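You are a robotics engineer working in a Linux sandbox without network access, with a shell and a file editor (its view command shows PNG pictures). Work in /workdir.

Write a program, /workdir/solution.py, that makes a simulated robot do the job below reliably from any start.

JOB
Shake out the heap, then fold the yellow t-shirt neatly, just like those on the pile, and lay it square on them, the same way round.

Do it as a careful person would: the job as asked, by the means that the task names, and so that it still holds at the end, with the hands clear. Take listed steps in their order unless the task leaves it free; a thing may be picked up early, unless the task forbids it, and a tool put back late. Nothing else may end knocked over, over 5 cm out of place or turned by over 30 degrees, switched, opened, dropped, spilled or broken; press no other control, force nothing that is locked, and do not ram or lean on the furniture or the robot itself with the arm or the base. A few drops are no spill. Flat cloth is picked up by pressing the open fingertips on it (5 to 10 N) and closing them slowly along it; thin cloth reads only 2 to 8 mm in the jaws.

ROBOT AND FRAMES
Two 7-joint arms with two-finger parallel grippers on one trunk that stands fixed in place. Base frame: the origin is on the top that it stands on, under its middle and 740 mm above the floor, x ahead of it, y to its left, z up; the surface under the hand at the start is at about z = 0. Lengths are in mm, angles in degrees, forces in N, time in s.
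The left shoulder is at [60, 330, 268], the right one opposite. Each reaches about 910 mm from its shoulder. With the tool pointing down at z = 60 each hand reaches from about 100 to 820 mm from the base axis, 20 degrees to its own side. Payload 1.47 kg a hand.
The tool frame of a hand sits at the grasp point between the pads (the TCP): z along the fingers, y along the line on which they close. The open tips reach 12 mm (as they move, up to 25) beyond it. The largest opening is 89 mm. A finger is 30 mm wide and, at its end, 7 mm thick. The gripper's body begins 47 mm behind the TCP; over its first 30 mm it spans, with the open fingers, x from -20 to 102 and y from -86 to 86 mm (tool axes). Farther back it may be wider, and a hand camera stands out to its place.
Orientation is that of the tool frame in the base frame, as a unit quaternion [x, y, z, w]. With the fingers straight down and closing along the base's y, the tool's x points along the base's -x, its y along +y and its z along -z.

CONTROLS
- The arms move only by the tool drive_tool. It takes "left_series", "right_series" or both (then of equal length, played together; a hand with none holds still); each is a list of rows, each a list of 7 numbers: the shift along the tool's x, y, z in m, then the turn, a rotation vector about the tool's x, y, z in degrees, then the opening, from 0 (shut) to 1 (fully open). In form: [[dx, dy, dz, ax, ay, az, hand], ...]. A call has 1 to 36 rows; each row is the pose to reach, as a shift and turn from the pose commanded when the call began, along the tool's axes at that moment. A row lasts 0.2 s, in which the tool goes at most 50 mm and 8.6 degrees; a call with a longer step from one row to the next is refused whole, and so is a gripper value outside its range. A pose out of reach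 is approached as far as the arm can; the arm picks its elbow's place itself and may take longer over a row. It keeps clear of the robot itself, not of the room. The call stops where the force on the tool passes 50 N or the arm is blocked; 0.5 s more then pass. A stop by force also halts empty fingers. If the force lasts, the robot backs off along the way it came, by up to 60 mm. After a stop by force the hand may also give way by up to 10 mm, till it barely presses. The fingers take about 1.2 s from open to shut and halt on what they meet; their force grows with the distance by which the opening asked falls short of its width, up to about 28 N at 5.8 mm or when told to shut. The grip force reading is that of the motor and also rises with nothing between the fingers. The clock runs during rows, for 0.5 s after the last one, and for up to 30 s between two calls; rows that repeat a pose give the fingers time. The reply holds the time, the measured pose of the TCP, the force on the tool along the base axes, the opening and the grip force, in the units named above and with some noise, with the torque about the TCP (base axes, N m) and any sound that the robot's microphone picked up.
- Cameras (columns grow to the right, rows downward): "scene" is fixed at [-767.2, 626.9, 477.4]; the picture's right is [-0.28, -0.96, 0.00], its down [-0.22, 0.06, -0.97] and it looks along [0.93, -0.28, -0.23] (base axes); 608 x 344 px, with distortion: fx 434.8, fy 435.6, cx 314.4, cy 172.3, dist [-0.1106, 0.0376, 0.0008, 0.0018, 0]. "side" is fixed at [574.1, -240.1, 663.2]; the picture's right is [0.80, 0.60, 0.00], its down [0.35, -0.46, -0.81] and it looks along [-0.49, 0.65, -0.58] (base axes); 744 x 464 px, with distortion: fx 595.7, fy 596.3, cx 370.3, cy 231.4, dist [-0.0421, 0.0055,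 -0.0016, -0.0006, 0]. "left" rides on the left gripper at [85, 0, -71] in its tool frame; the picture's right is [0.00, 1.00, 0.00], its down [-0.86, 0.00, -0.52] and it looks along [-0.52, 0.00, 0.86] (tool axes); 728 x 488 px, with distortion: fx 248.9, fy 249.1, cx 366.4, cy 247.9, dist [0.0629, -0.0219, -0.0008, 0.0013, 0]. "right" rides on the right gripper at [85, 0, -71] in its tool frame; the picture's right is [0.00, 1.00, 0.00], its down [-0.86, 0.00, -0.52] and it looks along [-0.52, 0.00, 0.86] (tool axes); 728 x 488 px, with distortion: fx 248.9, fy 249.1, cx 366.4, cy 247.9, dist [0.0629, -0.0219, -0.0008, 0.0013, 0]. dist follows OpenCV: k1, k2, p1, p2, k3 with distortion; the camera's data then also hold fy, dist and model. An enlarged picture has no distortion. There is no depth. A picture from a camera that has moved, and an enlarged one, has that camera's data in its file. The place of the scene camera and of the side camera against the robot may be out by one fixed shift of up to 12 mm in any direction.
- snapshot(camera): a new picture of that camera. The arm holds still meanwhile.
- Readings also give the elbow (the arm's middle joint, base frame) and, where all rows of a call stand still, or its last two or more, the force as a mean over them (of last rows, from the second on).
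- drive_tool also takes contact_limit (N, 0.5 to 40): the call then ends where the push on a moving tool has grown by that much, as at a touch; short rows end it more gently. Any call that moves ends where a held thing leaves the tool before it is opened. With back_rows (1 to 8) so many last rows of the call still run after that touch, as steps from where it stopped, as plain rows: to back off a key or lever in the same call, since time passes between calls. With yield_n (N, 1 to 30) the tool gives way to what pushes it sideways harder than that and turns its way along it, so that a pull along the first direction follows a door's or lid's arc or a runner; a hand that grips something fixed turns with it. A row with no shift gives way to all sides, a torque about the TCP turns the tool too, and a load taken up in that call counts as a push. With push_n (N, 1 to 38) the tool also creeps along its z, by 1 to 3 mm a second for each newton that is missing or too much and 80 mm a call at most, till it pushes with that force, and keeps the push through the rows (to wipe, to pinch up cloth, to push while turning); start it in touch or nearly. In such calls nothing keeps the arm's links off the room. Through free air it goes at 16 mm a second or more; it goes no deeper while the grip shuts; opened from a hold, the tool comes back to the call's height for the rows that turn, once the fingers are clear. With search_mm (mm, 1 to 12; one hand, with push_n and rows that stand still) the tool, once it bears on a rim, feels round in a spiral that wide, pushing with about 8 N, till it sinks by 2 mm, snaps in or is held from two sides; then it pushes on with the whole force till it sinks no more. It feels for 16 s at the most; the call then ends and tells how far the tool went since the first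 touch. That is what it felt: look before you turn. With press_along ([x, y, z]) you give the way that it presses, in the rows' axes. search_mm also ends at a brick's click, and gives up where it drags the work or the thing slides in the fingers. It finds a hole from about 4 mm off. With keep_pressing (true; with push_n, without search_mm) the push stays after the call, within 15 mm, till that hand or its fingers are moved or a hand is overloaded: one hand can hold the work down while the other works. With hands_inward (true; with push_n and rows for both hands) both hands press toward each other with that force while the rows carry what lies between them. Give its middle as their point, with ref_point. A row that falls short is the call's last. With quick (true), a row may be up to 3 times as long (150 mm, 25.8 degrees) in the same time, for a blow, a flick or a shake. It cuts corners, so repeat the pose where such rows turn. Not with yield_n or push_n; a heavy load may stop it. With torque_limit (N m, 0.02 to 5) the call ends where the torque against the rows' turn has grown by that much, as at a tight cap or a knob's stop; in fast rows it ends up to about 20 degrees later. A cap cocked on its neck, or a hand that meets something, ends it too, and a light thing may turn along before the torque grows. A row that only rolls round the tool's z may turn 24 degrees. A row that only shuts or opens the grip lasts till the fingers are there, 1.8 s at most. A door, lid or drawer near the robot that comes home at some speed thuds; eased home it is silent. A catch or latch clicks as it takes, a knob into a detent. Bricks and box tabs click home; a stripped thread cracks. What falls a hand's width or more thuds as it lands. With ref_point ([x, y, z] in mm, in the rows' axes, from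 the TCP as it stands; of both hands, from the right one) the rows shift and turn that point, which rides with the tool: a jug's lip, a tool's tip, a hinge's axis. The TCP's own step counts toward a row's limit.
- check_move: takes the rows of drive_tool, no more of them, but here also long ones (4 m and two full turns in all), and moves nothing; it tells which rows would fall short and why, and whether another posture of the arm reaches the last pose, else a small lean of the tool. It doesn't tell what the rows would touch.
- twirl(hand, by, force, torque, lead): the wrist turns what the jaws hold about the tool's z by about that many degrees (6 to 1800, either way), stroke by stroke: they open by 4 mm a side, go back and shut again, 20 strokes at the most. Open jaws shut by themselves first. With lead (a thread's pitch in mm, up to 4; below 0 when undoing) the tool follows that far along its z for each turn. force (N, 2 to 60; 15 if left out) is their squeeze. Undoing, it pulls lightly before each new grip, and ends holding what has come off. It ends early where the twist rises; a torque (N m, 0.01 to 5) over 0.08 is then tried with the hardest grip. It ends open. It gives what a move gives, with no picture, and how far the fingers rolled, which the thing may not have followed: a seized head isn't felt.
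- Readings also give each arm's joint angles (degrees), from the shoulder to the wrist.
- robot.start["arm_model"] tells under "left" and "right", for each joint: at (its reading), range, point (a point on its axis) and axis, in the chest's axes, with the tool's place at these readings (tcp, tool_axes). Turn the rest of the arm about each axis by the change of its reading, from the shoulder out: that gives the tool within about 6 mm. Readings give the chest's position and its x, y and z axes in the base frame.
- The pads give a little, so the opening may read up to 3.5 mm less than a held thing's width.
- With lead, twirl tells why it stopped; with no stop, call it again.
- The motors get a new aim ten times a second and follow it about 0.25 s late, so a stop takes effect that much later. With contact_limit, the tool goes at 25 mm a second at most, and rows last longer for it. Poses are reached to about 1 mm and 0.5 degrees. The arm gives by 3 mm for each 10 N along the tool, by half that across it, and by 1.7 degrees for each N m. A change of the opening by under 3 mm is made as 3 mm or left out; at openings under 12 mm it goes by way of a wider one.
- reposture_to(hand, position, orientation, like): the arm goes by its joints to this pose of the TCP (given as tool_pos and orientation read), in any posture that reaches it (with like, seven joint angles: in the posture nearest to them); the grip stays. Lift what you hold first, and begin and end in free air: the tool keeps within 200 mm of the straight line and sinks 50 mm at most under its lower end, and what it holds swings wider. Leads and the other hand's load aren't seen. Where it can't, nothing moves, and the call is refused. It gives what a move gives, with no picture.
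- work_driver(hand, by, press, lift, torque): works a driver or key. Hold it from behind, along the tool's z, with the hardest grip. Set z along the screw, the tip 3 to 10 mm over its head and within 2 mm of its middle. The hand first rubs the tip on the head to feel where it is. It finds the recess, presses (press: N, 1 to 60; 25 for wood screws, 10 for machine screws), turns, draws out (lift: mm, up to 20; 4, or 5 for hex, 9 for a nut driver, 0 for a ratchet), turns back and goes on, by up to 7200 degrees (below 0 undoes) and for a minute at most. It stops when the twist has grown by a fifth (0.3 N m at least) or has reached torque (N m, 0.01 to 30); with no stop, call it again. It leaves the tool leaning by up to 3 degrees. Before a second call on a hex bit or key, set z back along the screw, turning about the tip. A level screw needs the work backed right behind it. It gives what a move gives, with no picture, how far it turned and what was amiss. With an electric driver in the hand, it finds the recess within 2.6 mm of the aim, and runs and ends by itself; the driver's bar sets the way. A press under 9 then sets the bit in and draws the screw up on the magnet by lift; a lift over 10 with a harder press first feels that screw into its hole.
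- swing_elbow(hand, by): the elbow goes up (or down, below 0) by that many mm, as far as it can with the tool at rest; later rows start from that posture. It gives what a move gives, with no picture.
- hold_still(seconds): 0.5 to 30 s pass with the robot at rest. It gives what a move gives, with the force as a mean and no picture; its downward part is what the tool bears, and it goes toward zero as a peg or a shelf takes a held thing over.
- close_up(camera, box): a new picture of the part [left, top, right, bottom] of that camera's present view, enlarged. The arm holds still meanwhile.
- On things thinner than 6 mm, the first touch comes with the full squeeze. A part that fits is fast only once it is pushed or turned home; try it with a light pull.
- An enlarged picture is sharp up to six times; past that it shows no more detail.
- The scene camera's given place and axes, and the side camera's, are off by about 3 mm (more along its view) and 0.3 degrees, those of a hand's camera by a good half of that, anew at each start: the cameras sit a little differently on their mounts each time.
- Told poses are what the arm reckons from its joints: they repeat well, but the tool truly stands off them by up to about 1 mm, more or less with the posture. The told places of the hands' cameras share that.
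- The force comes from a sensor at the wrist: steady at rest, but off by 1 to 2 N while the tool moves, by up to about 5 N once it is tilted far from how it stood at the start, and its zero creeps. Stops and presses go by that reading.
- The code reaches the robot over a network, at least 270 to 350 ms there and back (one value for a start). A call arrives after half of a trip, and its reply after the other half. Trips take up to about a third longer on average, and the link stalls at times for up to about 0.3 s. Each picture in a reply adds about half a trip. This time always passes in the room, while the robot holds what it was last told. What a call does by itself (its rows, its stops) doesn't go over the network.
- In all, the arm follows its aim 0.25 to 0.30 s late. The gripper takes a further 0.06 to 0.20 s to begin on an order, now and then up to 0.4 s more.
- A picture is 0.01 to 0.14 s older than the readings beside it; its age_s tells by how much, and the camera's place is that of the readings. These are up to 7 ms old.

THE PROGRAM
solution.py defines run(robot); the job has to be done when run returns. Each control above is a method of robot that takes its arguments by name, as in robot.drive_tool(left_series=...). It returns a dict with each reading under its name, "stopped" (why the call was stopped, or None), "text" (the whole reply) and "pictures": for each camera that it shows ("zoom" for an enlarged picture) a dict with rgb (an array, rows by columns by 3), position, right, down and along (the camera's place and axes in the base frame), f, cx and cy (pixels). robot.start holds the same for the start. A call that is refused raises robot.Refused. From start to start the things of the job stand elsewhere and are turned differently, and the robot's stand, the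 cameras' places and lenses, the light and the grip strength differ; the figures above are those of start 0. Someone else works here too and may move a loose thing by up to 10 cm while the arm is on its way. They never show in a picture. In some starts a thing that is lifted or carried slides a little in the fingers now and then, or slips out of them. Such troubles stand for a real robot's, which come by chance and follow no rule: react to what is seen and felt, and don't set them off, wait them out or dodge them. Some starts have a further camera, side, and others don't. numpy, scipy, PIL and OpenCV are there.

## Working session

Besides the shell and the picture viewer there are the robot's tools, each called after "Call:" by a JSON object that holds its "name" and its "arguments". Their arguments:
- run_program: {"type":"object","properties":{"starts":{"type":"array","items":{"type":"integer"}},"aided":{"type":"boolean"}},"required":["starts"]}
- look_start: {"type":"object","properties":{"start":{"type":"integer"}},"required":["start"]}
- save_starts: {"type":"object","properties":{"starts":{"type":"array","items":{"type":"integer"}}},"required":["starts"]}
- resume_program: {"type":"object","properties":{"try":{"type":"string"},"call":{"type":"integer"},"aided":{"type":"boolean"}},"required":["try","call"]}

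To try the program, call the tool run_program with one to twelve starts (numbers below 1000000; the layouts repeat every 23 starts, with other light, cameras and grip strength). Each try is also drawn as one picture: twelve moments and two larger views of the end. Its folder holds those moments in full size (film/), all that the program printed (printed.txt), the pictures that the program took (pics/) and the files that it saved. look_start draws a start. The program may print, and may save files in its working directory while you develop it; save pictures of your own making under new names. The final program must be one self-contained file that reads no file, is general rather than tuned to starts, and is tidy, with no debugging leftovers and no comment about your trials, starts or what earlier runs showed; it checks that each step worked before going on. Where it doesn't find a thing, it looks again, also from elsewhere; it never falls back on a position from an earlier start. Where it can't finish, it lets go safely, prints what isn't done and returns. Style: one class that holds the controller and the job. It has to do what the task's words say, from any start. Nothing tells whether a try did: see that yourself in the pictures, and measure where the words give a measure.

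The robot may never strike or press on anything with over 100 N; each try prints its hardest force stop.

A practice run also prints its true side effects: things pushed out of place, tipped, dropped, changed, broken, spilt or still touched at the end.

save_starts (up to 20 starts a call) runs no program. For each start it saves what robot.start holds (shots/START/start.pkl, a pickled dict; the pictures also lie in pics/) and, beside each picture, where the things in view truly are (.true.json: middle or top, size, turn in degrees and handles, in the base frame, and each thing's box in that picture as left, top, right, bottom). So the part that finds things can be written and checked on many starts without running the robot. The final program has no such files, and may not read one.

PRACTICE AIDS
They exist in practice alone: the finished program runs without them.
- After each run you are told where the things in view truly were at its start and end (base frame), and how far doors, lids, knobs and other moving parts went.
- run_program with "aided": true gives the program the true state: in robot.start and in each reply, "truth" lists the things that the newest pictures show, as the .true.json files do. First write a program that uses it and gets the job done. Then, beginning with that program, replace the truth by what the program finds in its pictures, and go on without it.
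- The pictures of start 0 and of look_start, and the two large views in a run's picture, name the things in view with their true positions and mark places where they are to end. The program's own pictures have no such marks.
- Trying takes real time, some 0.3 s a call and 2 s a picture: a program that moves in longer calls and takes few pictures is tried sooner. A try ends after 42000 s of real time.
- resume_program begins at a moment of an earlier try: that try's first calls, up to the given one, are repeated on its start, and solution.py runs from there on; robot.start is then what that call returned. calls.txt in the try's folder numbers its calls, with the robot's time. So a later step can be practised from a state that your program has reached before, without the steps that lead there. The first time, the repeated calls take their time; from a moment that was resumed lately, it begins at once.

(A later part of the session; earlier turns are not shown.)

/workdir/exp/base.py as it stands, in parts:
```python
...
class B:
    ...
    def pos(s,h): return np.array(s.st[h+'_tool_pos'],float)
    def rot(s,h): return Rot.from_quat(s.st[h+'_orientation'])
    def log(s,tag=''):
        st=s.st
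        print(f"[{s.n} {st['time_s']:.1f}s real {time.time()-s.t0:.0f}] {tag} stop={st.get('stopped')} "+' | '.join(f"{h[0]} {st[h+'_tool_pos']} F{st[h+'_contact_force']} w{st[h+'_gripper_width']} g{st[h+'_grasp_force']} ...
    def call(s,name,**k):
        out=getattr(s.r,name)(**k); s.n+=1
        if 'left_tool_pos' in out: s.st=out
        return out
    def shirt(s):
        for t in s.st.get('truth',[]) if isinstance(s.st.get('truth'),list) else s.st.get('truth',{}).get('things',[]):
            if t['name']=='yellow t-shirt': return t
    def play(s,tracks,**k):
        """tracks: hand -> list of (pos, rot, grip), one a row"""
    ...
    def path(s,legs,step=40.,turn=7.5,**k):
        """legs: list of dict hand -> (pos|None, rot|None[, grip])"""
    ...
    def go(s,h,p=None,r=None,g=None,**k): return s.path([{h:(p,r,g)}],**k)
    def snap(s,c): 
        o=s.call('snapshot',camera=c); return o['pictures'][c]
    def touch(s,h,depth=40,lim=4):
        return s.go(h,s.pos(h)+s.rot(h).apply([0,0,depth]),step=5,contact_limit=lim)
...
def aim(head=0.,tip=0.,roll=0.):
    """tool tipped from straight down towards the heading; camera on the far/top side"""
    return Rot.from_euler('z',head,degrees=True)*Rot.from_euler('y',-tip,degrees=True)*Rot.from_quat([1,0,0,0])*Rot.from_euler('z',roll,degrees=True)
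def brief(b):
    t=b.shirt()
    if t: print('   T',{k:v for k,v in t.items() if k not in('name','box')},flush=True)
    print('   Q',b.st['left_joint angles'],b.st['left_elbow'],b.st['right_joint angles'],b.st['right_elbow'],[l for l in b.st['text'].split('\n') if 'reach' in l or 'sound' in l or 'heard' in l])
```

```bash
cd /workdir; for d in runs/00[4-9]*; do echo $d; stat -c '%y %n' $d/solution.py $d/printed.txt $d/film.png; cat $d/printed.txt | cut -c1-420; done
```

```text
runs/004_start7
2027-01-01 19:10:28.544774569 +0000 runs/004_start7/solution.py
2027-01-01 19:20:02.071234397 +0000 runs/004_start7/printed.txt
1970-01-01 00:00:00.000000000 +0000 runs/004_start7/film.png
[1 5.8s real 4] home stop=None l [399.8, 250.2, 380.4] F[0.3, 0.0, 0.3] w88.8 g0.2 | r [430.3, -249.7, 400.2] F[0.2, 0.3, -0.1] w88.8 g0.0
   T {'centre': [266.0, 172.0, 28.0], 'corners': [[267.0, 60.0, 11.0], [388.0, 142.0, 8.0], [255.0, 272.0, 38.0], [164.0, 236.0, 13.0]], 'top_z': 73.0, 'own_corners': [[201.0, 181.0, 2.0], [242.0, 99.0, 2.0], [276.0, 76.0, 1.0], [210.0, 247.0, 1.0]], 'lies_open': 0.2, 'neck': [368.0, 167.0, 2.0]}
   Q [-4.5, -24.7, 13.3, 115.0, 5.3, 89.2, 7.6] [-15.1, 312.0, 555.9] [-4.5, -18.2, 13.2, 106.5, 4.1, 91.1, 8.3] [18.0, -315.0, 561.9] []
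[5 10.7s real 14] down stop=None l [265.9, 171.6, 45.5] F[0.0, 0.1, 3.0] w53.6 g0.0 | r [430.2, -249.7, 400.2] F[0.1, 0.2, 0.0] w88.8 g0.0
   T {'centre': [265.0, 171.0, 18.0], 'corners': [[267.0, 60.0, 12.0], [387.0, 140.0, 10.0], [234.0, 270.0, 6.0], [164.0, 236.0, 13.0]], 'top_z': 62.0, 'own_corners': [[199.0, 180.0, 2.0], [239.0, 96.0, 2.0], [276.0, 77.0, 1.0], [210.0, 247.0, 1.0]], 'lies_open': 0.21, 'neck': [368.0, 167.0, 2.0]}
   Q [7.7, -20.8, 37.0, 170.1, 26.3, 29.3, 19.5] [-9.0, 307.1, 557.1] [-4.4, -18.2, 13.2, 106.5, 4.1, 91.1, 8.2] [18.0, -315.0, 561.9] []
[6 13.3s real 61] closed stop=None l [266.0, 170.7, 46.0] F[0.2, 0.1, 5.0] w10.0 g24.4 | r [430.2, -249.8, 400.3] F[0.1, 0.2, 0.0] w88.8 g0.1
[7 18.2s real 128] hang stop=None l [419.9, 179.3, 759.7] F[0.3, -0.1, -0.1] w8.8 g21.8 | r [430.2, -249.7, 400.2] F[0.1, 0.3, 0.0] w88.8 g0.0
   T {'centre': [465.0, 170.0, 596.0], 'corners': [[539.0, 112.0, 568.0], [544.0, 206.0, 450.0], [397.0, 254.0, 476.0], [411.0, 118.0, 576.0]], 'top_z': 771.0, 'own_corners': [[419.0, 113.0, 568.0], [464.0, 145.0, 669.0], [527.0, 115.0, 558.0], [432.0, 235.0, 392.0]], 'lies_open': 0.12, 'neck': [549.0, 190.0, 454.0]}
   Q [5.4, -28.8, 8.7, 81.7, 8.7, 66.6, -3.3] [-36.1, 331.0, 549.9] [-4.4, -18.2, 13.2, 106.5, 4.1, 91.1, 8.2] [18.0, -315.0, 561.9] []
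(np.int64(3), array([418., 227., 391.]))
(np.int64(3), array([418., 229., 391.]))
(np.int64(3), array([417., 230., 391.]))
[11 26.0s real 206] pre stop=None l [419.7, 179.4, 759.0] F[0.6, -0.1, -0.4] w8.8 g22.0 | r [330.4, 95.6, 471.6] F[-0.3, -0.5, -0.3] w88.8 g0.0
   T {'centre': [461.0, 170.0, 594.0], 'corners': [[538.0, 120.0, 565.0], [539.0, 207.0, 447.0], [387.0, 255.0, 482.0], [408.0, 117.0, 576.0]], 'top_z': 770.0, 'own_corners': [[417.0, 112.0, 568.0], [463.0, 145.0, 668.0], [526.0, 121.0, 555.0], [416.0, 230.0, 391.0]], 'lies_open': 0.11, 'neck': [544.0, 190.0, 452.0]}
   Q [5.3, -28.8, 8.7, 81.7, 8.7, 66.7, -3.3] [-36.1, 331.0, 549.9] [45.3, -29.6, 17.3, 138.9, 47.1, 0.1, -38.1] [-22.1, -391.0, 547.0] []
   T {'centre': [461.0, 170.0, 594.0], 'corners': [[538.0, 120.0, 565.0], [539.0, 207.0, 447.0], [387.0, 255.0, 482.0], [408.0, 117.0, 576.0]], 'top_z': 770.0, 'own_corners': [[417.0, 112.0, 567.0], [463.0, 145.0, 668.0], [526.0, 122.0, 555.0], [416.0, 231.0, 391.0]], 'lies_open': 0.11, 'neck': [544.0, 190.0, 452.0]}
   Q [5.3, -28.8, 8.7, 81.8, 8.7, 66.7, -3.3] [-36.1, 331.0, 549.9] [66.1, -7.6, 0.1, 125.8, 47.9, -11.2, -44.1] [65.1, -317.9, 565.0] []
   T {'centre': [463.0, 174.0, 594.0], 'corners': [[532.0, 111.0, 564.0], [549.0, 205.0, 450.0], [381.0, 247.0, 476.0], [408.0, 117.0, 576.0]], 'top_z': 770.0, 'own_corners': [[418.0, 113.0, 567.0], [464.0, 146.0, 668.0], [520.0, 115.0, 554.0], [424.0, 246.0, 392.0]], 'lies_open': 0.13, 'neck': [550.0, 187.0, 453.0]}
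   Q [5.3, -28.8, 8.7, 81.8, 8.7, 66.7, -3.3] [-36.1, 331.0, 549.9] [80.1, 7.4, -28.8, 116.4, -27.0, -14.8, 27.7] [99.1, -251.8, 553.0] []
[17 35.7s real 306] closed stop=None l [419.7, 179.4, 758.7] F[0.4, 0.0, -0.2] w8.8 g21.5 | r [418.8, 234.0, 411.5] F[-0.3, -0.1, -0.3] w3.2 g24.1
   T {'centre': [462.0, 175.0, 594.0], 'corners': [[530.0, 108.0, 564.0], [547.0, 202.0, 449.0], [389.0, 231.0, 469.0], [408.0, 116.0, 576.0]], 'top_z': 770.0, 'own_corners': [[418.0, 112.0, 567.0], [464.0, 145.0, 668.0], [518.0, 113.0, 553.0], [438.0, 262.0, 397.0]], 'lies_open': 0.12, 'neck': [548.0, 184.0, 453.0]}
   Q [5.3, -28.8, 8.7, 81.8, 8.7, 66.7, -3.3] [-36.1, 331.0, 549.9] [79.9, 7.3, -28.6, 116.5, -27.0, -14.8, 27.7] [98.9, -253.0, 553.1] []
length 351.4680782091028
[19 40.5s real 362] level stop=None l [420.4, 141.0, 680.0] F[0.4, -0.4, 0.1] w8.8 g21.9 | r [422.0, -139.5, 680.6] F[-0.2, -0.1, -0.3] w2.8 g24.9
   T {'centre': [456.0, 35.0, 593.0], 'corners': [[460.0, -132.0, 659.0], [533.0, 83.0, 467.0], [410.0, 145.0, 651.0], [422.0, -139.0, 691.0]], 'top_z': 699.0, 'own_corners': [[445.0, -18.0, 635.0], [460.0, 69.0, 612.0], [468.0, 127.0, 473.0], [448.0, -125.0, 658.0]], 'lies_open': 0.21, 'neck': [489.0, -70.0, 465.0]}
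   Q [11.5, -33.0, 7.1, 96.7, 14.1, 62.2, -10.8] [-54.9, 346.9, 542.0] [85.7, -40.5, -24.3, 94.6, -40.9, 71.5, 23.5] [70.0, -484.9, 521.8] []
[20 42.9s real 383] released stop=None l [420.3, 141.0, 679.9] F[0.4, -0.2, 0.4] w88.8 g0.1 | r [421.8, -138.6, 680.1] F[-0.1, -0.3, -0.6] w2.8 g24.9
   T {'centre': [442.0, -88.0, 442.0], 'corners': [[452.0, -207.0, 384.0], [532.0, -154.0, 413.0], [395.0, 20.0, 317.0], [354.0, 21.0, 308.0]], 'top_z': 698.0, 'own_corners': [[452.0, -207.0, 384.0], [405.0, -53.0, 215.0], [477.0, -48.0, 238.0], [446.0, -126.0, 657.0]], 'lies_open': 0.14, 'neck': [510.0, -154.0, 464.0]}
   Q [11.4, -33.1, 7.1, 96.8, 14.1, 62.2, -10.7] [-54.9, 346.9, 542.0] [85.6, -40.4, -24.3, 94.7, -40.9, 71.4, 23.6] [70.0, -484.9, 521.8] []
[21 45.1s real 401] hang2 stop=None l [400.3, 299.9, 560.1] F[0.4, -0.1, 0.3] w88.8 g0.0 | r [419.9, -180.0, 790.6] F[0.0, -0.1, -0.6] w2.8 g25.4
   T {'centre': [448.0, -152.0, 554.0], 'corners': [[401.0, -224.0, 462.0], [555.0, -193.0, 537.0], [480.0, -55.0, 403.0], [372.0, -133.0, 492.0]], 'top_z': 810.0, 'own_corners': [[377.0, -124.0, 493.0], [400.0, -122.0, 326.0], [459.0, -146.0, 351.0], [450.0, -170.0, 773.0]], 'lies_open': 0.14, 'neck': [523.0, -201.0, 582.0]}
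   Q [13.8, -53.5, -12.6, 127.0, 15.8, 56.6, -31.5] [-136.0, 390.0, 484.0] [80.5, -31.8, -20.0, 76.3, -45.7, 74.7, 24.4] [58.9, -443.9, 543.0] []
(np.int64(1), array([ 399., -149.,  325.]))
(np.int64(1), array([ 399., -152.,  325.]))
(np.int64(1), array([ 401., -148.,  325.]))
[25 52.3s real 452] pre stop=None l [309.7, -18.4, 405.1] F[0.5, 0.4, 0.6] w88.8 g0.0 | r [420.0, -179.9, 790.5] F[0.0, -0.2, -0.6] w2.8 g24.7
   T {'centre': [448.0, -162.0, 554.0], 'corners': [[413.0, -242.0, 456.0], [559.0, -185.0, 539.0], [476.0, -71.0, 398.0], [375.0, -138.0, 491.0]], 'top_z': 810.0, 'own_corners': [[381.0, -128.0, 493.0], [401.0, -147.0, 325.0], [454.0, -172.0, 351.0], [450.0, -170.0, 772.0]], 'lies_open': 0.13, 'neck': [526.0, -199.0, 583.0]}
   Q [56.4, -43.0, 9.1, 160.0, 44.0, -9.2, -34.7] [-36.1, 460.0, 517.9] [80.5, -31.8, -20.0, 76.3, -45.7, 74.7, 24.4] [58.9, -443.9, 543.0] []
   T {'centre': [448.0, -162.0, 554.0], 'corners': [[413.0, -242.0, 456.0], [559.0, -185.0, 539.0], [476.0, -71.0, 399.0], [375.0, -138.0, 491.0]], 'top_z': 810.0, 'own_corners': [[381.0, -128.0, 493.0], [401.0, -147.0, 325.0], [454.0, -172.0, 351.0], [450.0, -170.0, 772.0]], 'lies_open': 0.13, 'neck': [527.0, -199.0, 583.0]}
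   Q [82.8, -18.7, -19.0, 149.7, 27.8, -25.6, -27.8] [71.0, 379.0, 561.0] [80.5, -31.8, -20.0, 76.3, -45.7, 74.7, 24.4] [58.9, -443.9, 543.0] []
   T {'centre': [449.0, -167.0, 554.0], 'corners': [[402.0, -245.0, 457.0], [559.0, -179.0, 539.0], [501.0, -94.0, 403.0], [378.0, -133.0, 491.0]], 'top_z': 810.0, 'own_corners': [[386.0, -125.0, 492.0], [413.0, -163.0, 324.0], [451.0, -179.0, 352.0], [450.0, -170.0, 772.0]], 'lies_open': 0.12, 'neck': [527.0, -196.0, 583.0]}
   Q [93.6, -1.1, -38.9, 139.3, 1.1, -28.7, -1.5] [91.0, 293.0, 562.1] [80.5, -31.8, -20.0, 76.3, -45.7, 74.7, 24.4] [58.9, -443.9, 543.0] []
[31 63.4s real 535] closed stop=None l [404.1, -149.8, 345.0] F[0.1, 0.2, 0.5] w4.4 g5.0 | r [420.0, -180.0, 790.4] F[0.0, -0.4, -0.5] w2.8 g25.2
   T {'centre': [447.0, -173.0, 553.0], 'corners': [[377.0, -244.0, 452.0], [560.0, -183.0, 540.0], [509.0, -132.0, 417.0], [387.0, -125.0, 491.0]], 'top_z': 809.0, 'own_corners': [[395.0, -118.0, 493.0], [412.0, -162.0, 338.0], [452.0, -185.0, 352.0], [450.0, -170.0, 772.0]], 'lies_open': 0.11, 'neck': [528.0, -199.0, 583.0]}
   Q [93.5, -1.2, -38.8, 139.4, 0.9, -28.7, -1.4] [91.0, 293.0, 562.1] [80.5, -31.8, -20.0, 76.3, -45.7, 74.7, 24.4] [58.9, -443.9, 543.0] []
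length 446.7057308788415
[33 68.2s real 573] level stop=None l [419.1, 212.0, 601.1] F[0.3, 0.0, 0.1] w4.4 g5.1 | r [419.3, -214.4, 600.2] F[-0.1, 0.0, 0.1] w2.8 g24.9
   T {'centre': [445.0, 5.0, 484.0], 'corners': [[420.0, -214.0, 602.0], [457.0, -202.0, 563.0], [453.0, 205.0, 583.0], [419.0, 214.0, 595.0]], 'top_z': 618.0, 'own_corners': [[404.0, 35.0, 383.0], [427.0, 207.0, 588.0], [456.0, 134.0, 294.0], [440.0, -204.0, 573.0]], 'lies_open': 0.19, 'neck': [467.0, -113.0, 380.0]}
   Q [4.8, -37.9, 2.8, 106.8, 18.1, 69.3, -22.1] [-78.1, 339.1, 531.1] [82.5, -51.9, -26.2, 105.2, -40.0, 79.1, 19.3] [57.1, -533.0, 486.0] []
runs/004_start8
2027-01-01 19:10:28.751153387 +0000 runs/004_start8/solution.py
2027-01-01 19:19:03.526274672 +0000 runs/004_start8/printed.txt
1970-01-01 00:00:00.000000000 +0000 runs/004_start8/film.png
[1 6.2s real 4] home stop=None l [399.8, 249.8, 380.0] F[0.2, 0.1, 0.0] w88.8 g0.1 | r [430.0, -250.3, 399.3] F[0.1, 0.1, 0.0] w88.8 g0.0
   T {'centre': [315.0, 195.0, 28.0], 'corners': [[288.0, 86.0, 11.0], [426.0, 135.0, 8.0], [329.0, 294.0, 38.0], [232.0, 282.0, 13.0]], 'top_z': 73.0, 'own_corners': [[254.0, 219.0, 2.0], [273.0, 129.0, 2.0], [301.0, 99.0, 1.0], [279.0, 281.0, 1.0]], 'lies_open': 0.2, 'neck': [412.0, 164.0, 2.0]}
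   Q [-12.3, -25.8, 19.0, 115.2, 8.1, 89.4, 4.7] [-17.0, 296.0, 553.1] [6.0, -17.6, 4.9, 106.6, 1.5, 91.0, 10.9] [20.8, -330.1, 563.1] []
[5 11.0s real 14] down stop=None l [316.2, 193.8, 45.8] F[-0.1, 0.2, 2.6] w53.5 g0.3 | r [429.9, -250.3, 399.3] F[-0.2, -0.2, 0.0] w88.8 g0.0
   T {'centre': [314.0, 193.0, 18.0], 'corners': [[290.0, 85.0, 12.0], [430.0, 152.0, 2.0], [309.0, 297.0, 6.0], [232.0, 281.0, 13.0]], 'top_z': 61.0, 'own_corners': [[253.0, 219.0, 2.0], [270.0, 128.0, 2.0], [301.0, 99.0, 1.0], [279.0, 281.0, 1.0]], 'lies_open': 0.21, 'neck': [413.0, 164.0, 2.0]}
   Q [-6.7, -13.8, 39.0, 164.4, 18.8, 28.0, 15.0] [33.9, 294.0, 562.1] [6.0, -17.7, 4.9, 106.7, 1.5, 91.0, 10.7] [20.8, -330.1, 563.1] []
[6 13.7s real 57] closed stop=None l [315.7, 194.1, 46.2] F[0.3, 0.4, 4.2] w11.1 g28.0 | r [430.0, -250.4, 399.3] F[0.2, 0.1, 0.0] w88.8 g0.1
[7 18.5s real 115] hang stop=None l [422.8, 179.4, 758.6] F[1.3, -1.1, -0.6] w10.5 g26.5 | r [430.0, -250.4, 399.3] F[0.2, 0.0, 0.0] w88.8 g0.0
   T {'centre': [461.0, 168.0, 599.0], 'corners': [[513.0, 80.0, 571.0], [547.0, 192.0, 458.0], [431.0, 264.0, 487.0], [384.0, 152.0, 574.0]], 'top_z': 773.0, 'own_corners': [[389.0, 147.0, 560.0], [458.0, 149.0, 661.0], [504.0, 87.0, 560.0], [432.0, 219.0, 399.0]], 'lies_open': 0.11, 'neck': [546.0, 183.0, 459.0]}
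   Q [-2.3, -28.7, 11.8, 80.8, 14.2, 67.9, -6.4] [-35.1, 315.1, 550.0] [6.0, -17.6, 4.9, 106.6, 1.5, 91.0, 10.7] [20.8, -330.1, 563.1] []
(np.int64(3), array([423., 223., 399.]))
(np.int64(3), array([426., 223., 399.]))
(np.int64(3), array([425., 223., 399.]))
[11 25.9s real 189] pre stop=None l [423.0, 179.5, 757.9] F[1.4, -1.1, -0.8] w10.5 g26.7 | r [336.6, 89.9, 479.9] F[0.0, 0.3, 0.2] w88.8 g0.0
   T {'centre': [459.0, 169.0, 598.0], 'corners': [[509.0, 81.0, 569.0], [545.0, 192.0, 456.0], [428.0, 267.0, 488.0], [381.0, 149.0, 575.0]], 'top_z': 773.0, 'own_corners': [[386.0, 144.0, 561.0], [457.0, 149.0, 661.0], [500.0, 88.0, 558.0], [425.0, 223.0, 399.0]], 'lies_open': 0.11, 'neck': [544.0, 183.0, 457.0]}
   Q [-2.3, -28.7, 11.9, 80.8, 14.2, 68.0, -6.3] [-35.1, 315.1, 550.0] [49.8, -30.1, 10.2, 140.6, 27.8, -0.8, -22.3] [-13.1, -401.9, 546.9] []
   T {'centre': [459.0, 169.0, 598.0], 'corners': [[509.0, 80.0, 569.0], [545.0, 192.0, 456.0], [428.0, 267.0, 488.0], [381.0, 149.0, 575.0]], 'top_z': 773.0, 'own_corners': [[386.0, 144.0, 561.0], [457.0, 149.0, 661.0], [500.0, 88.0, 558.0], [425.0, 223.0, 399.0]], 'lies_open': 0.11, 'neck': [544.0, 183.0, 457.0]}
   Q [-2.3, -28.7, 11.9, 80.8, 14.2, 68.0, -6.3] [-35.1, 315.1, 550.0] [58.7, -8.7, 2.9, 128.1, 27.0, -10.3, -24.5] [61.9, -322.1, 566.0] []
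   T {'centre': [461.0, 176.0, 599.0], 'corners': [[488.0, 73.0, 567.0], [558.0, 199.0, 459.0], [404.0, 282.0, 493.0], [387.0, 147.0, 573.0]], 'top_z': 773.0, 'own_corners': [[393.0, 144.0, 559.0], [458.0, 151.0, 661.0], [482.0, 84.0, 556.0], [432.0, 262.0, 404.0]], 'lies_open': 0.13, 'neck': [551.0, 181.0, 459.0]}
   Q [-2.3, -28.7, 11.9, 80.8, 14.2, 68.0, -6.3] [-35.1, 315.1, 550.0] [53.6, 5.5, 4.6, 117.7, 7.7, -13.5, -7.2] [104.0, -262.9, 555.0] []
[17 34.2s real 270] closed stop=None l [423.0, 179.5, 757.8] F[1.1, -1.0, -1.1] w10.5 g27.1 | r [427.4, 226.0, 418.2] F[0.0, 0.1, 0.4] w4.0 g27.9
   T {'centre': [461.0, 182.0, 598.0], 'corners': [[488.0, 79.0, 564.0], [570.0, 204.0, 458.0], [408.0, 287.0, 490.0], [388.0, 154.0, 572.0]], 'top_z': 772.0, 'own_corners': [[393.0, 153.0, 557.0], [458.0, 152.0, 660.0], [482.0, 90.0, 553.0], [447.0, 257.0, 405.0]], 'lies_open': 0.13, 'neck': [555.0, 183.0, 460.0]}
   Q [-2.3, -28.7, 11.9, 80.8, 14.2, 68.0, -6.3] [-35.1, 315.1, 550.0] [52.8, 5.5, 5.3, 117.9, 7.1, -13.6, -6.8] [105.1, -262.9, 555.0] []
length 342.79698073349476
[19 38.9s real 319] level stop=None l [420.0, 136.4, 680.3] F[1.1, -1.3, -0.2] w10.1 g26.0 | r [420.1, -136.6, 681.5] F[-0.1, 0.1, -0.2] w4.0 g27.7
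   T {'centre': [450.0, 23.0, 607.0], 'corners': [[470.0, -140.0, 553.0], [495.0, 111.0, 582.0], [405.0, 143.0, 646.0], [344.0, 25.0, 599.0]], 'top_z': 704.0, 'own_corners': [[434.0, -3.0, 646.0], [437.0, 67.0, 623.0], [466.0, 104.0, 489.0], [446.0, -121.0, 659.0]], 'lies_open': 0.24, 'neck': [493.0, -106.0, 517.0]}
   Q [3.9, -33.9, 11.2, 96.9, 19.4, 62.4, -13.7] [-61.0, 327.9, 540.2] [79.1, -38.4, -22.3, 94.8, -35.9, 69.0, 20.9] [52.2, -474.9, 527.9] []
[20 41.3s real 339] released stop=None l [420.0, 136.4, 680.3] F[1.2, -1.3, 0.0] w88.8 g0.1 | r [420.5, -136.3, 681.3] F[0.0, 0.1, -0.5] w4.0 g27.9
   T {'centre': [452.0, -87.0, 467.0], 'corners': [[457.0, -215.0, 476.0], [530.0, -28.0, 323.0], [442.0, 39.0, 250.0], [364.0, -102.0, 361.0]], 'top_z': 702.0, 'own_corners': [[373.0, -39.0, 380.0], [445.0, 29.0, 244.0], [472.0, -115.0, 283.0], [447.0, -121.0, 658.0]], 'lies_open': 0.15, 'neck': [452.0, -195.0, 527.0]}
   Q [4.1, -33.8, 11.0, 96.9, 19.5, 62.4, -14.0] [-61.0, 327.9, 540.2] [79.2, -38.4, -22.4, 94.9, -35.9, 68.9, 20.9] [53.0, -475.0, 527.9] []
[21 43.5s real 358] hang2 stop=None l [399.1, 300.7, 559.7] F[1.2, -1.3, -0.1] w88.8 g0.2 | r [420.2, -179.7, 790.3] F[0.2, 0.2, -0.3] w4.0 g28.1
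   T {'centre': [458.0, -154.0, 580.0], 'corners': [[471.0, -269.0, 592.0], [544.0, -158.0, 458.0], [461.0, -65.0, 357.0], [364.0, -149.0, 472.0]], 'top_z': 814.0, 'own_corners': [[419.0, -97.0, 488.0], [471.0, -77.0, 343.0], [460.0, -176.0, 399.0], [452.0, -168.0, 772.0]], 'lies_open': 0.14, 'neck': [466.0, -252.0, 643.0]}
   Q [7.3, -52.8, -9.9, 127.0, 21.4, 58.0, -35.3] [-139.1, 364.8, 485.9] [73.5, -30.5, -18.3, 76.5, -40.5, 72.5, 22.4] [46.1, -436.0, 546.1] []
(np.int64(1), array([468., -97., 340.]))
(np.int64(1), array([ 456., -100.,  339.]))
(np.int64(1), array([455., -99., 340.]))
[25 50.1s real 415] pre stop=None l [345.8, 18.7, 419.6] F[1.1, -1.4, -0.1] w88.8 g0.2 | r [420.1, -179.9, 790.3] F[0.2, -0.2, -0.2] w4.0 g27.7
   T {'centre': [455.0, -162.0, 580.0], 'corners': [[502.0, -262.0, 593.0], [521.0, -112.0, 421.0], [445.0, -90.0, 353.0], [376.0, -197.0, 465.0]], 'top_z': 815.0, 'own_corners': [[407.0, -112.0, 486.0], [457.0, -98.0, 340.0], [457.0, -179.0, 400.0], [452.0, -168.0, 772.0]], 'lies_open': 0.13, 'neck': [483.0, -246.0, 641.0]}
   Q [43.0, -46.0, 14.7, 157.3, 54.3, -2.4, -42.4] [-78.0, 440.0, 507.8] [73.5, -30.5, -18.3, 76.6, -40.5, 72.5, 22.4] [46.1, -436.0, 546.1] []
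   T {'centre': [455.0, -162.0, 579.0], 'corners': [[502.0, -263.0, 593.0], [521.0, -113.0, 420.0], [445.0, -89.0, 353.0], [377.0, -197.0, 465.0]], 'top_z': 814.0, 'own_corners': [[407.0, -112.0, 486.0], [457.0, -98.0, 340.0], [457.0, -179.0, 400.0], [452.0, -169.0, 772.0]], 'lies_open': 0.13, 'neck': [482.0, -247.0, 641.0]}
   Q [76.7, -20.7, -17.4, 147.1, 39.4, -22.9, -38.5] [62.1, 389.0, 559.9] [73.5, -30.5, -18.3, 76.6, -40.5, 72.5, 22.4] [46.1, -436.0, 546.1] []
   T {'centre': [455.0, -162.0, 579.0], 'corners': [[502.0, -263.0, 593.0], [522.0, -112.0, 420.0], [447.0, -90.0, 353.0], [376.0, -197.0, 465.0]], 'top_z': 814.0, 'own_corners': [[407.0, -112.0, 486.0], [459.0, -98.0, 340.0], [458.0, -179.0, 400.0], [452.0, -168.0, 772.0]], 'lies_open': 0.13, 'neck': [483.0, -246.0, 641.0]}
   Q [95.2, -4.8, -44.6, 138.4, 10.5, -25.4, -11.6] [96.2, 313.9, 563.1] [73.5, -30.5, -18.3, 76.6, -40.5, 72.5, 22.4] [46.1, -436.0, 546.1] []
[31 57.9s real 483] closed stop=None l [460.6, -101.0, 361.0] F[1.4, -1.4, -0.1] w2.3 g28.0 | r [420.2, -180.0, 790.2] F[0.0, 0.0, -0.4] w4.0 g28.1
   T {'centre': [457.0, -161.0, 579.0], 'corners': [[491.0, -266.0, 592.0], [536.0, -157.0, 430.0], [440.0, -81.0, 380.0], [368.0, -179.0, 471.0]], 'top_z': 814.0, 'own_corners': [[400.0, -112.0, 486.0], [458.0, -91.0, 342.0], [472.0, -176.0, 401.0], [452.0, -168.0, 772.0]], 'lies_open': 0.13, 'neck': [478.0, -249.0, 642.0]}
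   Q [95.2, -4.9, -44.7, 138.6, 10.2, -25.5, -11.3] [96.1, 315.1, 563.0] [73.5, -30.5, -18.3, 76.6, -40.5, 72.5, 22.4] [46.1, -436.0, 546.1] []
length 438.2759404758605
[33 61.5s real 514] level stop=None l [420.8, 210.2, 600.1] F[0.8, -1.1, -0.5] w2.3 g27.9 | r [419.4, -209.9, 599.7] F[-0.1, 0.2, 0.0] w4.0 g27.8
   T {'centre': [443.0, 4.0, 509.0], 'corners': [[429.0, -204.0, 600.0], [455.0, -208.0, 580.0], [448.0, 212.0, 599.0], [400.0, 220.0, 607.0]], 'top_z': 635.0, 'own_corners': [[413.0, 70.0, 397.0], [409.0, 223.0, 586.0], [458.0, 105.0, 321.0], [442.0, -197.0, 571.0]], 'lies_open': 0.23, 'neck': [464.0, -134.0, 428.0]}
   Q [4.8, -38.0, 2.8, 107.4, 18.7, 68.5, -22.7] [-78.9, 339.2, 531.0] [77.2, -49.6, -25.5, 105.8, -35.6, 76.0, 17.0] [39.1, -523.1, 493.9] []
```

```bash
cd /workdir; cat > tools/sheet.py <<'E'
import sys,glob,cv2,numpy as np,os
# sheet.py out cols width files...
out,cols,w=sys.argv[1],int(sys.argv[2]),int(sys.argv[3]); h=int(w*0.67)
ims=[]
for f in sys.argv[4:]:
    im=cv2.imread(f)
    if im is None: continue
    s=min(w/im.shape[1],h/im.shape[0]); im=cv2.resize(im,None,fx=s,fy=s,interpolation=cv2.INTER_AREA)
    c=np.zeros((h,w,3),np.uint8); c[:im.shape[0],:im.shape[1]]=im[:h,:w]
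    p=f.split('/'); cv2.putText(c,(p[1][4:] if len(p)>2 else '')+' '+os.path.basename(f)[:-4],(4,14),0,0.45,(0,0,255),1); ims.append(c)
while len(ims)%cols: ims.append(np.zeros_like(ims[0]))
cv2.imwrite(out,np.vstack([np.hstack(ims[i:i+cols]) for i in range(0,len(ims),cols)]))
E
ls runs/004_start7/pics/*.png | xargs -n1 basename | tr '\n' ' '; python3 tools/sheet.py viz/s.png 3 500 $(ls runs/004_start7/pics/*.png | grep -v 000_)
```

```text
000_left.png 000_right.png 000_scene.png 000_side.png 003_left.png 004_right.png 016_right.png 018_right.png 021_right.png 023_right.png 034_left.png 036_left.png 038_left.png 041_left.png 043_scene.png 044_side.png 045_left.png 046_right.png 
```

View /workdir/viz/s.png

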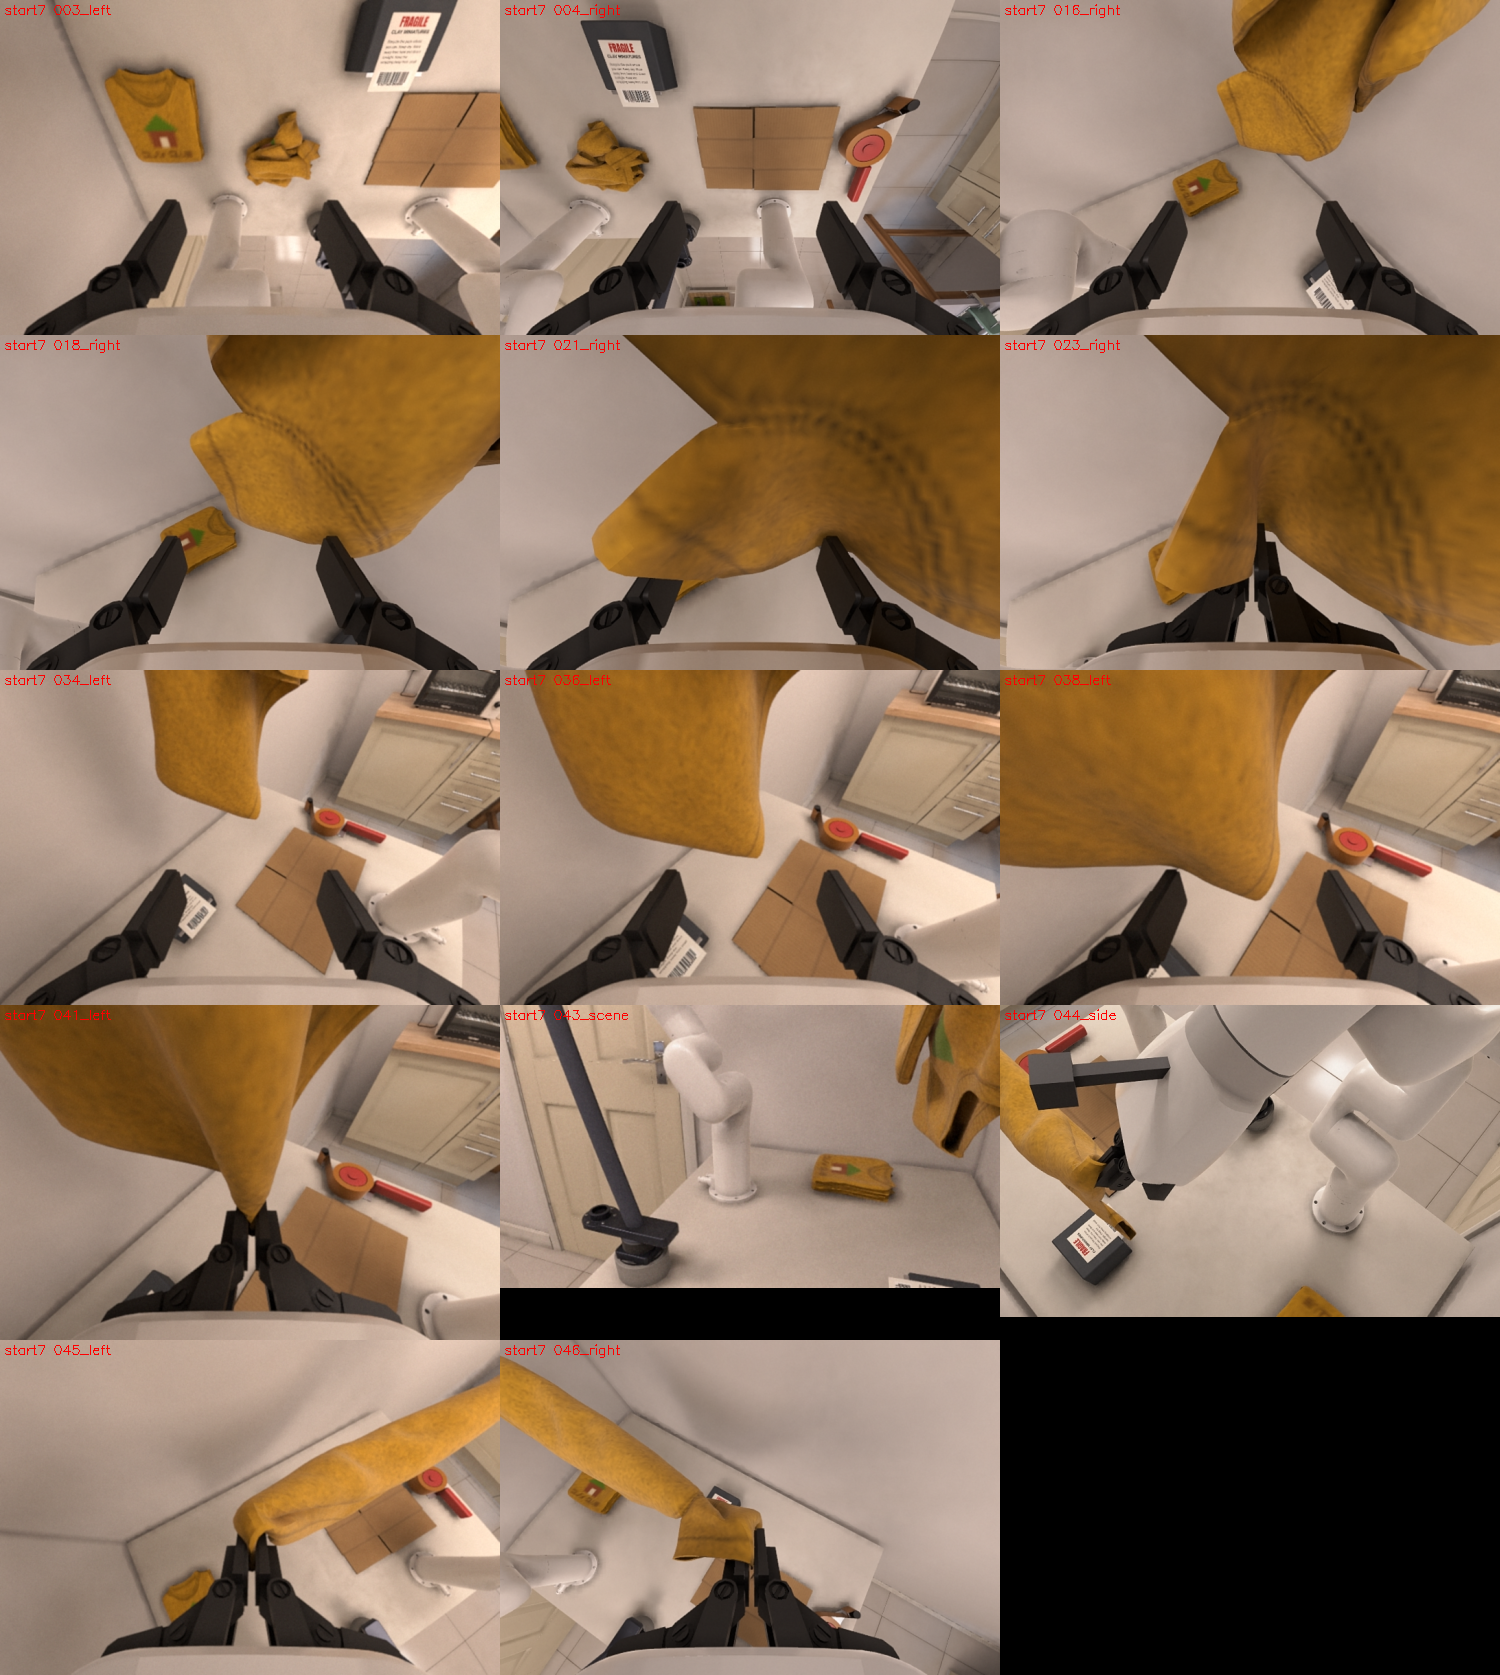

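```bash
cd /workdir; python3 - <<'E'
s=open('exp/base.py').read()
s=s[:s.index('def brief')]+'''def brief(b):
    t=b.shirt(); f=lambda a:np.array(a).astype(int).tolist()
    if t: print('   T own',f(t['own_corners']),'neck',f(t['neck']),'open',t['lies_open'],'top',t['top_z'],{k:v for k,v in t.items() if k not in('name','box','own_corners','neck','lies_open','top_z','centre','corners')},[l for l in b.st['text'].split('\\n') if 'reach' in l or 'sound' in l or 'heard' in l],flush=True)
def look(b,h,c,height=420,head=0,zoom=True):
    r=aim(head,12); ax=r.apply([0,0,1]); cam=np.array([c[0],c[1],height])
    b.go(h,cam-r.apply([85,0,-71]),r,1.0,step=48,turn=8.4); b.snap(h)
    if zoom: b.call('close_up',camera=h,box=[146,10,586,305])
def quickpinch(b,hands,push=7):
    b.play({h:[(b.pos(h),b.rot(h),b.grip[h])]*2+[(b.pos(h),b.rot(h),0)] for h in hands},push_n=push)
'''
s=s.replace("""f"{h[0]} {st[h+'_tool_pos']} F{st[h+'_contact_force']} w""","""f"{h[0]} {np.round(st[h+'_tool_pos']).astype(int).tolist()} F{st[h+'_contact_force']} w""").replace("stop={st.get('stopped')} ","{(st.get('stopped') or '')[:40]} ")
open('exp/base.py','w').write(s)
E
cat > exp/e3.py <<'E'
def run(robot):
    b=B(robot); b.grip={L:0,R:0}
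    b.path([{L:([490,328,340],aim(-30,25)),R:([490,-98,340],aim(30,40))},{L:([270,230,40],aim(-25,0)),R:([230,-90,230],aim(50,25)),'step':30}]); b.log('laid'); brief(b)
    b.go(L,g=0.6); b.path([{L:([300,230,150],)}]); b.log('released'); brief(b)
    look(b,L,[400,200]); b.log('look'); brief(b); b.snap('scene')
    t=b.shirt(); c=np.array(t['own_corners']); tip=c[2]; u=np.array(t['neck'])-tip; u[2]=0; u/=np.linalg.norm(u)
    g=tip+u*25
    ang=np.degrees(np.arctan2(u[1],u[0])); ang=(ang+90)%180-90
    print('grasp',g,ang)
    b.path([{L:([g[0],g[1],80],aim(ang,0),0.45)},{L:([g[0],g[1],32],)}]); b.touch(L,25,3); b.log('touch')
    quickpinch(b,[L]); b.log('pinch'); b.snap(L)
    b.path([{L:([g[0],g[1],120],)},{L:([420,200,300],aim(-30,20)),R:([350,-120,330],aim(30,30))},{L:([420,185,560],aim(-30,30)),R:([420,-185,560],aim(30,30))}]); b.log('up'); brief(b)
    b.snap(L); b.snap(R); b.snap('scene')
E
cat exp/base.py exp/e3.py > solution.py
```

```text
(no output)
```

Call:
{"name": "resume_program", "arguments": {"try": "runs/004_start7", "call": 37, "aided": true}}

```text
start 7: the program ran to its end; ended at 105 s after 15 calls; force stops 0; side effects: cs shirt is still touched; picture: runs/005_start7/film.png
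truly, at the start (base frame, mm): yellow t-shirt middle [266.0, 172.0, 28.0], its own corners (two of the hem, then the upper outer ends) [[201.0, 181.0, 2.0], [242.0, 99.0, 2.0], [276.0, 76.0, 1.0], [210.0, 247.0, 1.0]], the middle of its top edge [368.0, 167.0, 2.0], 20% lying open; address label middle [495.0, -10.0, 75.0], turned -90.0 degrees; label feeder middle [521.0, -10.0, 38.0], turned -90.0 degrees; folded yellow t-shirt middle [365.0, 474.0, 31.0], turned -89.0 degrees; brown carton left top flap middle [382.0, -175.0, 8.0], turned to 0.0 degrees (shut 90.0, open 0.0); folded yellow t-shirt middle [371.0, 474.0, 10.0], turned -89.0 degrees; brown carton front top flap middle [386.0, -205.0, 2.0], turned to 0.0 degrees (shut 90.0, open 0.0); brown carton left wall middle [295.0, -175.0, 8.0], turned to 2.0 degrees (shut 90.0, open 0.0); brown carton middle [295.0, -205.0, 2.0], turned -90.0 degrees; brown carton left bottom flap middle [207.0, -175.0, 8.0], turned to 0.0 degrees (shut 90.0, open 0.0); brown carton front bottom flap middle [204.0, -205.0, 2.0], turned to 0.0 degrees (shut 90.0, open 0.0)
truly, at the end (base frame, mm): yellow t-shirt middle [426.0, 6.0, 417.0], its own corners (two of the hem, then the upper outer ends) [[431.0, -166.0, 242.0], [411.0, 130.0, 196.0], [439.0, 171.0, 554.0], [435.0, -178.0, 528.0]], the middle of its top edge [461.0, 24.0, 421.0], 17% lying open
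truly, parts that move: brown carton left top flap turns from 90 (shut) to 0 (open) degrees: 0 at the start, 0 to 0 on the way, 0 at the end; brown carton front top flap turns from 90 (shut) to 0 (open) degrees: 0 at the start, 0 to 0 on the way, 0 at the end; brown carton left wall turns from 90 (shut) to 0 (open) degrees: 2 at the start, 2 to 2 on the way, 2 at the end; brown carton left bottom flap turns from 90 (shut) to 0 (open) degrees: 0 at the start, 0 to 0 on the way, 0 at the end; brown carton front bottom flap turns from 90 (shut) to 0 (open) degrees: 0 at the start, 0 to 0 on the way, 0 at the end; brown carton back top flap turns from 90 (shut) to 0 (open) degrees: 0 at the start, 0 to 0 on the way, 0 at the end; brown carton back wall turns from 90 (shut) to 0 (open) degrees: 178 at the start, 178 to 178 on the way, 178 at the end; brown carton back bottom flap turns from 90 (shut) to 0 (open) degrees: 0 at the start, 0 to 0 on the way, 0 at the end
[1 76.4s real 69] laid  l [272, 230, 40] F[-0.1, -0.4, 0.1] w4.4 g4.7 | r [229, -89, 231] F[0.3, 0.0, -0.3] w2.8 g25.2
   T own [[319, 47, 2], [270, 230, 24], [500, 153, 9], [239, -80, 197]] neck [387, -15, 40] open 0.35 top 244.0 {} []
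[3 79.9s real 104] released  l [300, 230, 151] F[-0.1, -0.3, 0.3] w53.6 g0.0 | r [229, -89, 231] F[0.1, 0.0, -0.2] w2.8 g24.9
   T own [[319, 47, 2], [266, 239, 11], [500, 153, 9], [239, -80, 197]] neck [388, -15, 40] open 0.36 top 244.0 {} []
[6 82.4s real 140] look  l [332, 200, 331] F[0.2, 0.1, 0.1] w88.4 g0.1 | r [229, -89, 231] F[0.1, 0.0, -0.2] w2.8 g24.8
   T own [[319, 47, 2], [266, 239, 11], [500, 153, 9], [239, -80, 197]] neck [388, -14, 40] open 0.36 top 244.0 {} []
grasp [486.0751653  132.23707683   9.        ] 56.15187555216178
[9 89.6s real 203] touch stopped in row 4 (left hand): the force  l [487, 132, 26] F[-0.3, 0.4, 2.0] w39.6 g0.2 | r [229, -89, 231] F[0.3, 0.1, -0.2] w2.8 g24.9
[10 96.0s real 284] pinch  l [488, 132, 27] F[-1.8, 0.3, 7.0] w4.8 g5.0 | r [229, -89, 231] F[0.2, 0.1, -0.1] w2.8 g25.3
[12 102.8s real 361] up  l [417, 185, 556] F[0.2, -0.3, -0.3] w4.4 g3.7 | r [419, -186, 560] F[-0.2, 0.1, -0.1] w2.8 g25.0
   T own [[422, -166, 242], [403, 129, 196], [439, 171, 554], [435, -178, 528]] neck [461, 24, 421] open 0.18 top 574.0 {} []
```

```bash
cd /workdir; d=$(ls -d runs/* | tail -1); echo $d; python3 tools/sheet.py viz/s.png 3 500 $(ls $d/pics/*.png | grep -v 000_)
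```

```text
runs/005_start7
```

View /workdir/viz/s.png

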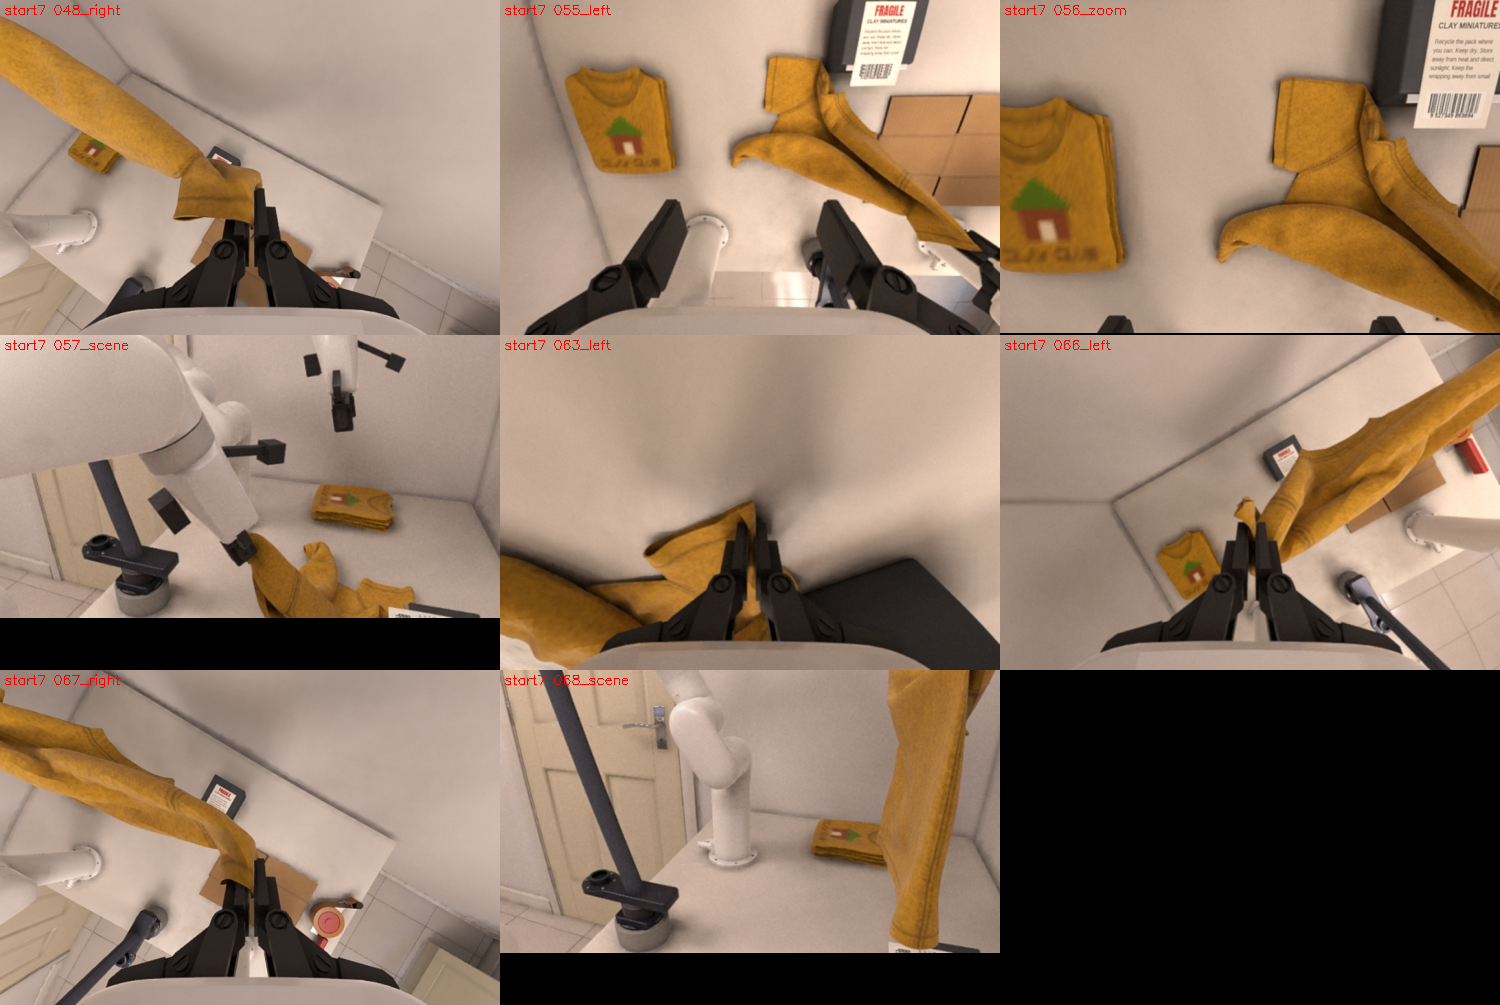

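```bash
cd /workdir; cat > exp/e4.py <<'E'
def run(robot):
    b=B(robot); b.grip={L:0,R:0}
    b.path([{L:([560,435,470],aim(-10,25)),R:([560,60,470],aim(30,30))},{L:([580,440,375],),R:([600,65,375],)},{L:([265,350,40],aim(0,-10)),R:([300,-20,40],aim(30,0)),'step':35}]); b.log('laid'); brief(b)
    b.path([{L:(None,None,0.5),R:(None,None,0.5)}]); b.path([{L:([300,350,150],aim(0,0)),R:([300,-20,150],)},{L:([360,220,330],aim(0,12),1),R:([300,-250,300],aim(0,10))}]); b.log('released'); brief(b)
    look(b,L,[420,200],480); b.log('look'); brief(b); b.snap('scene')
E
cat exp/base.py exp/e4.py > solution.py
```

```text
(no output)
```

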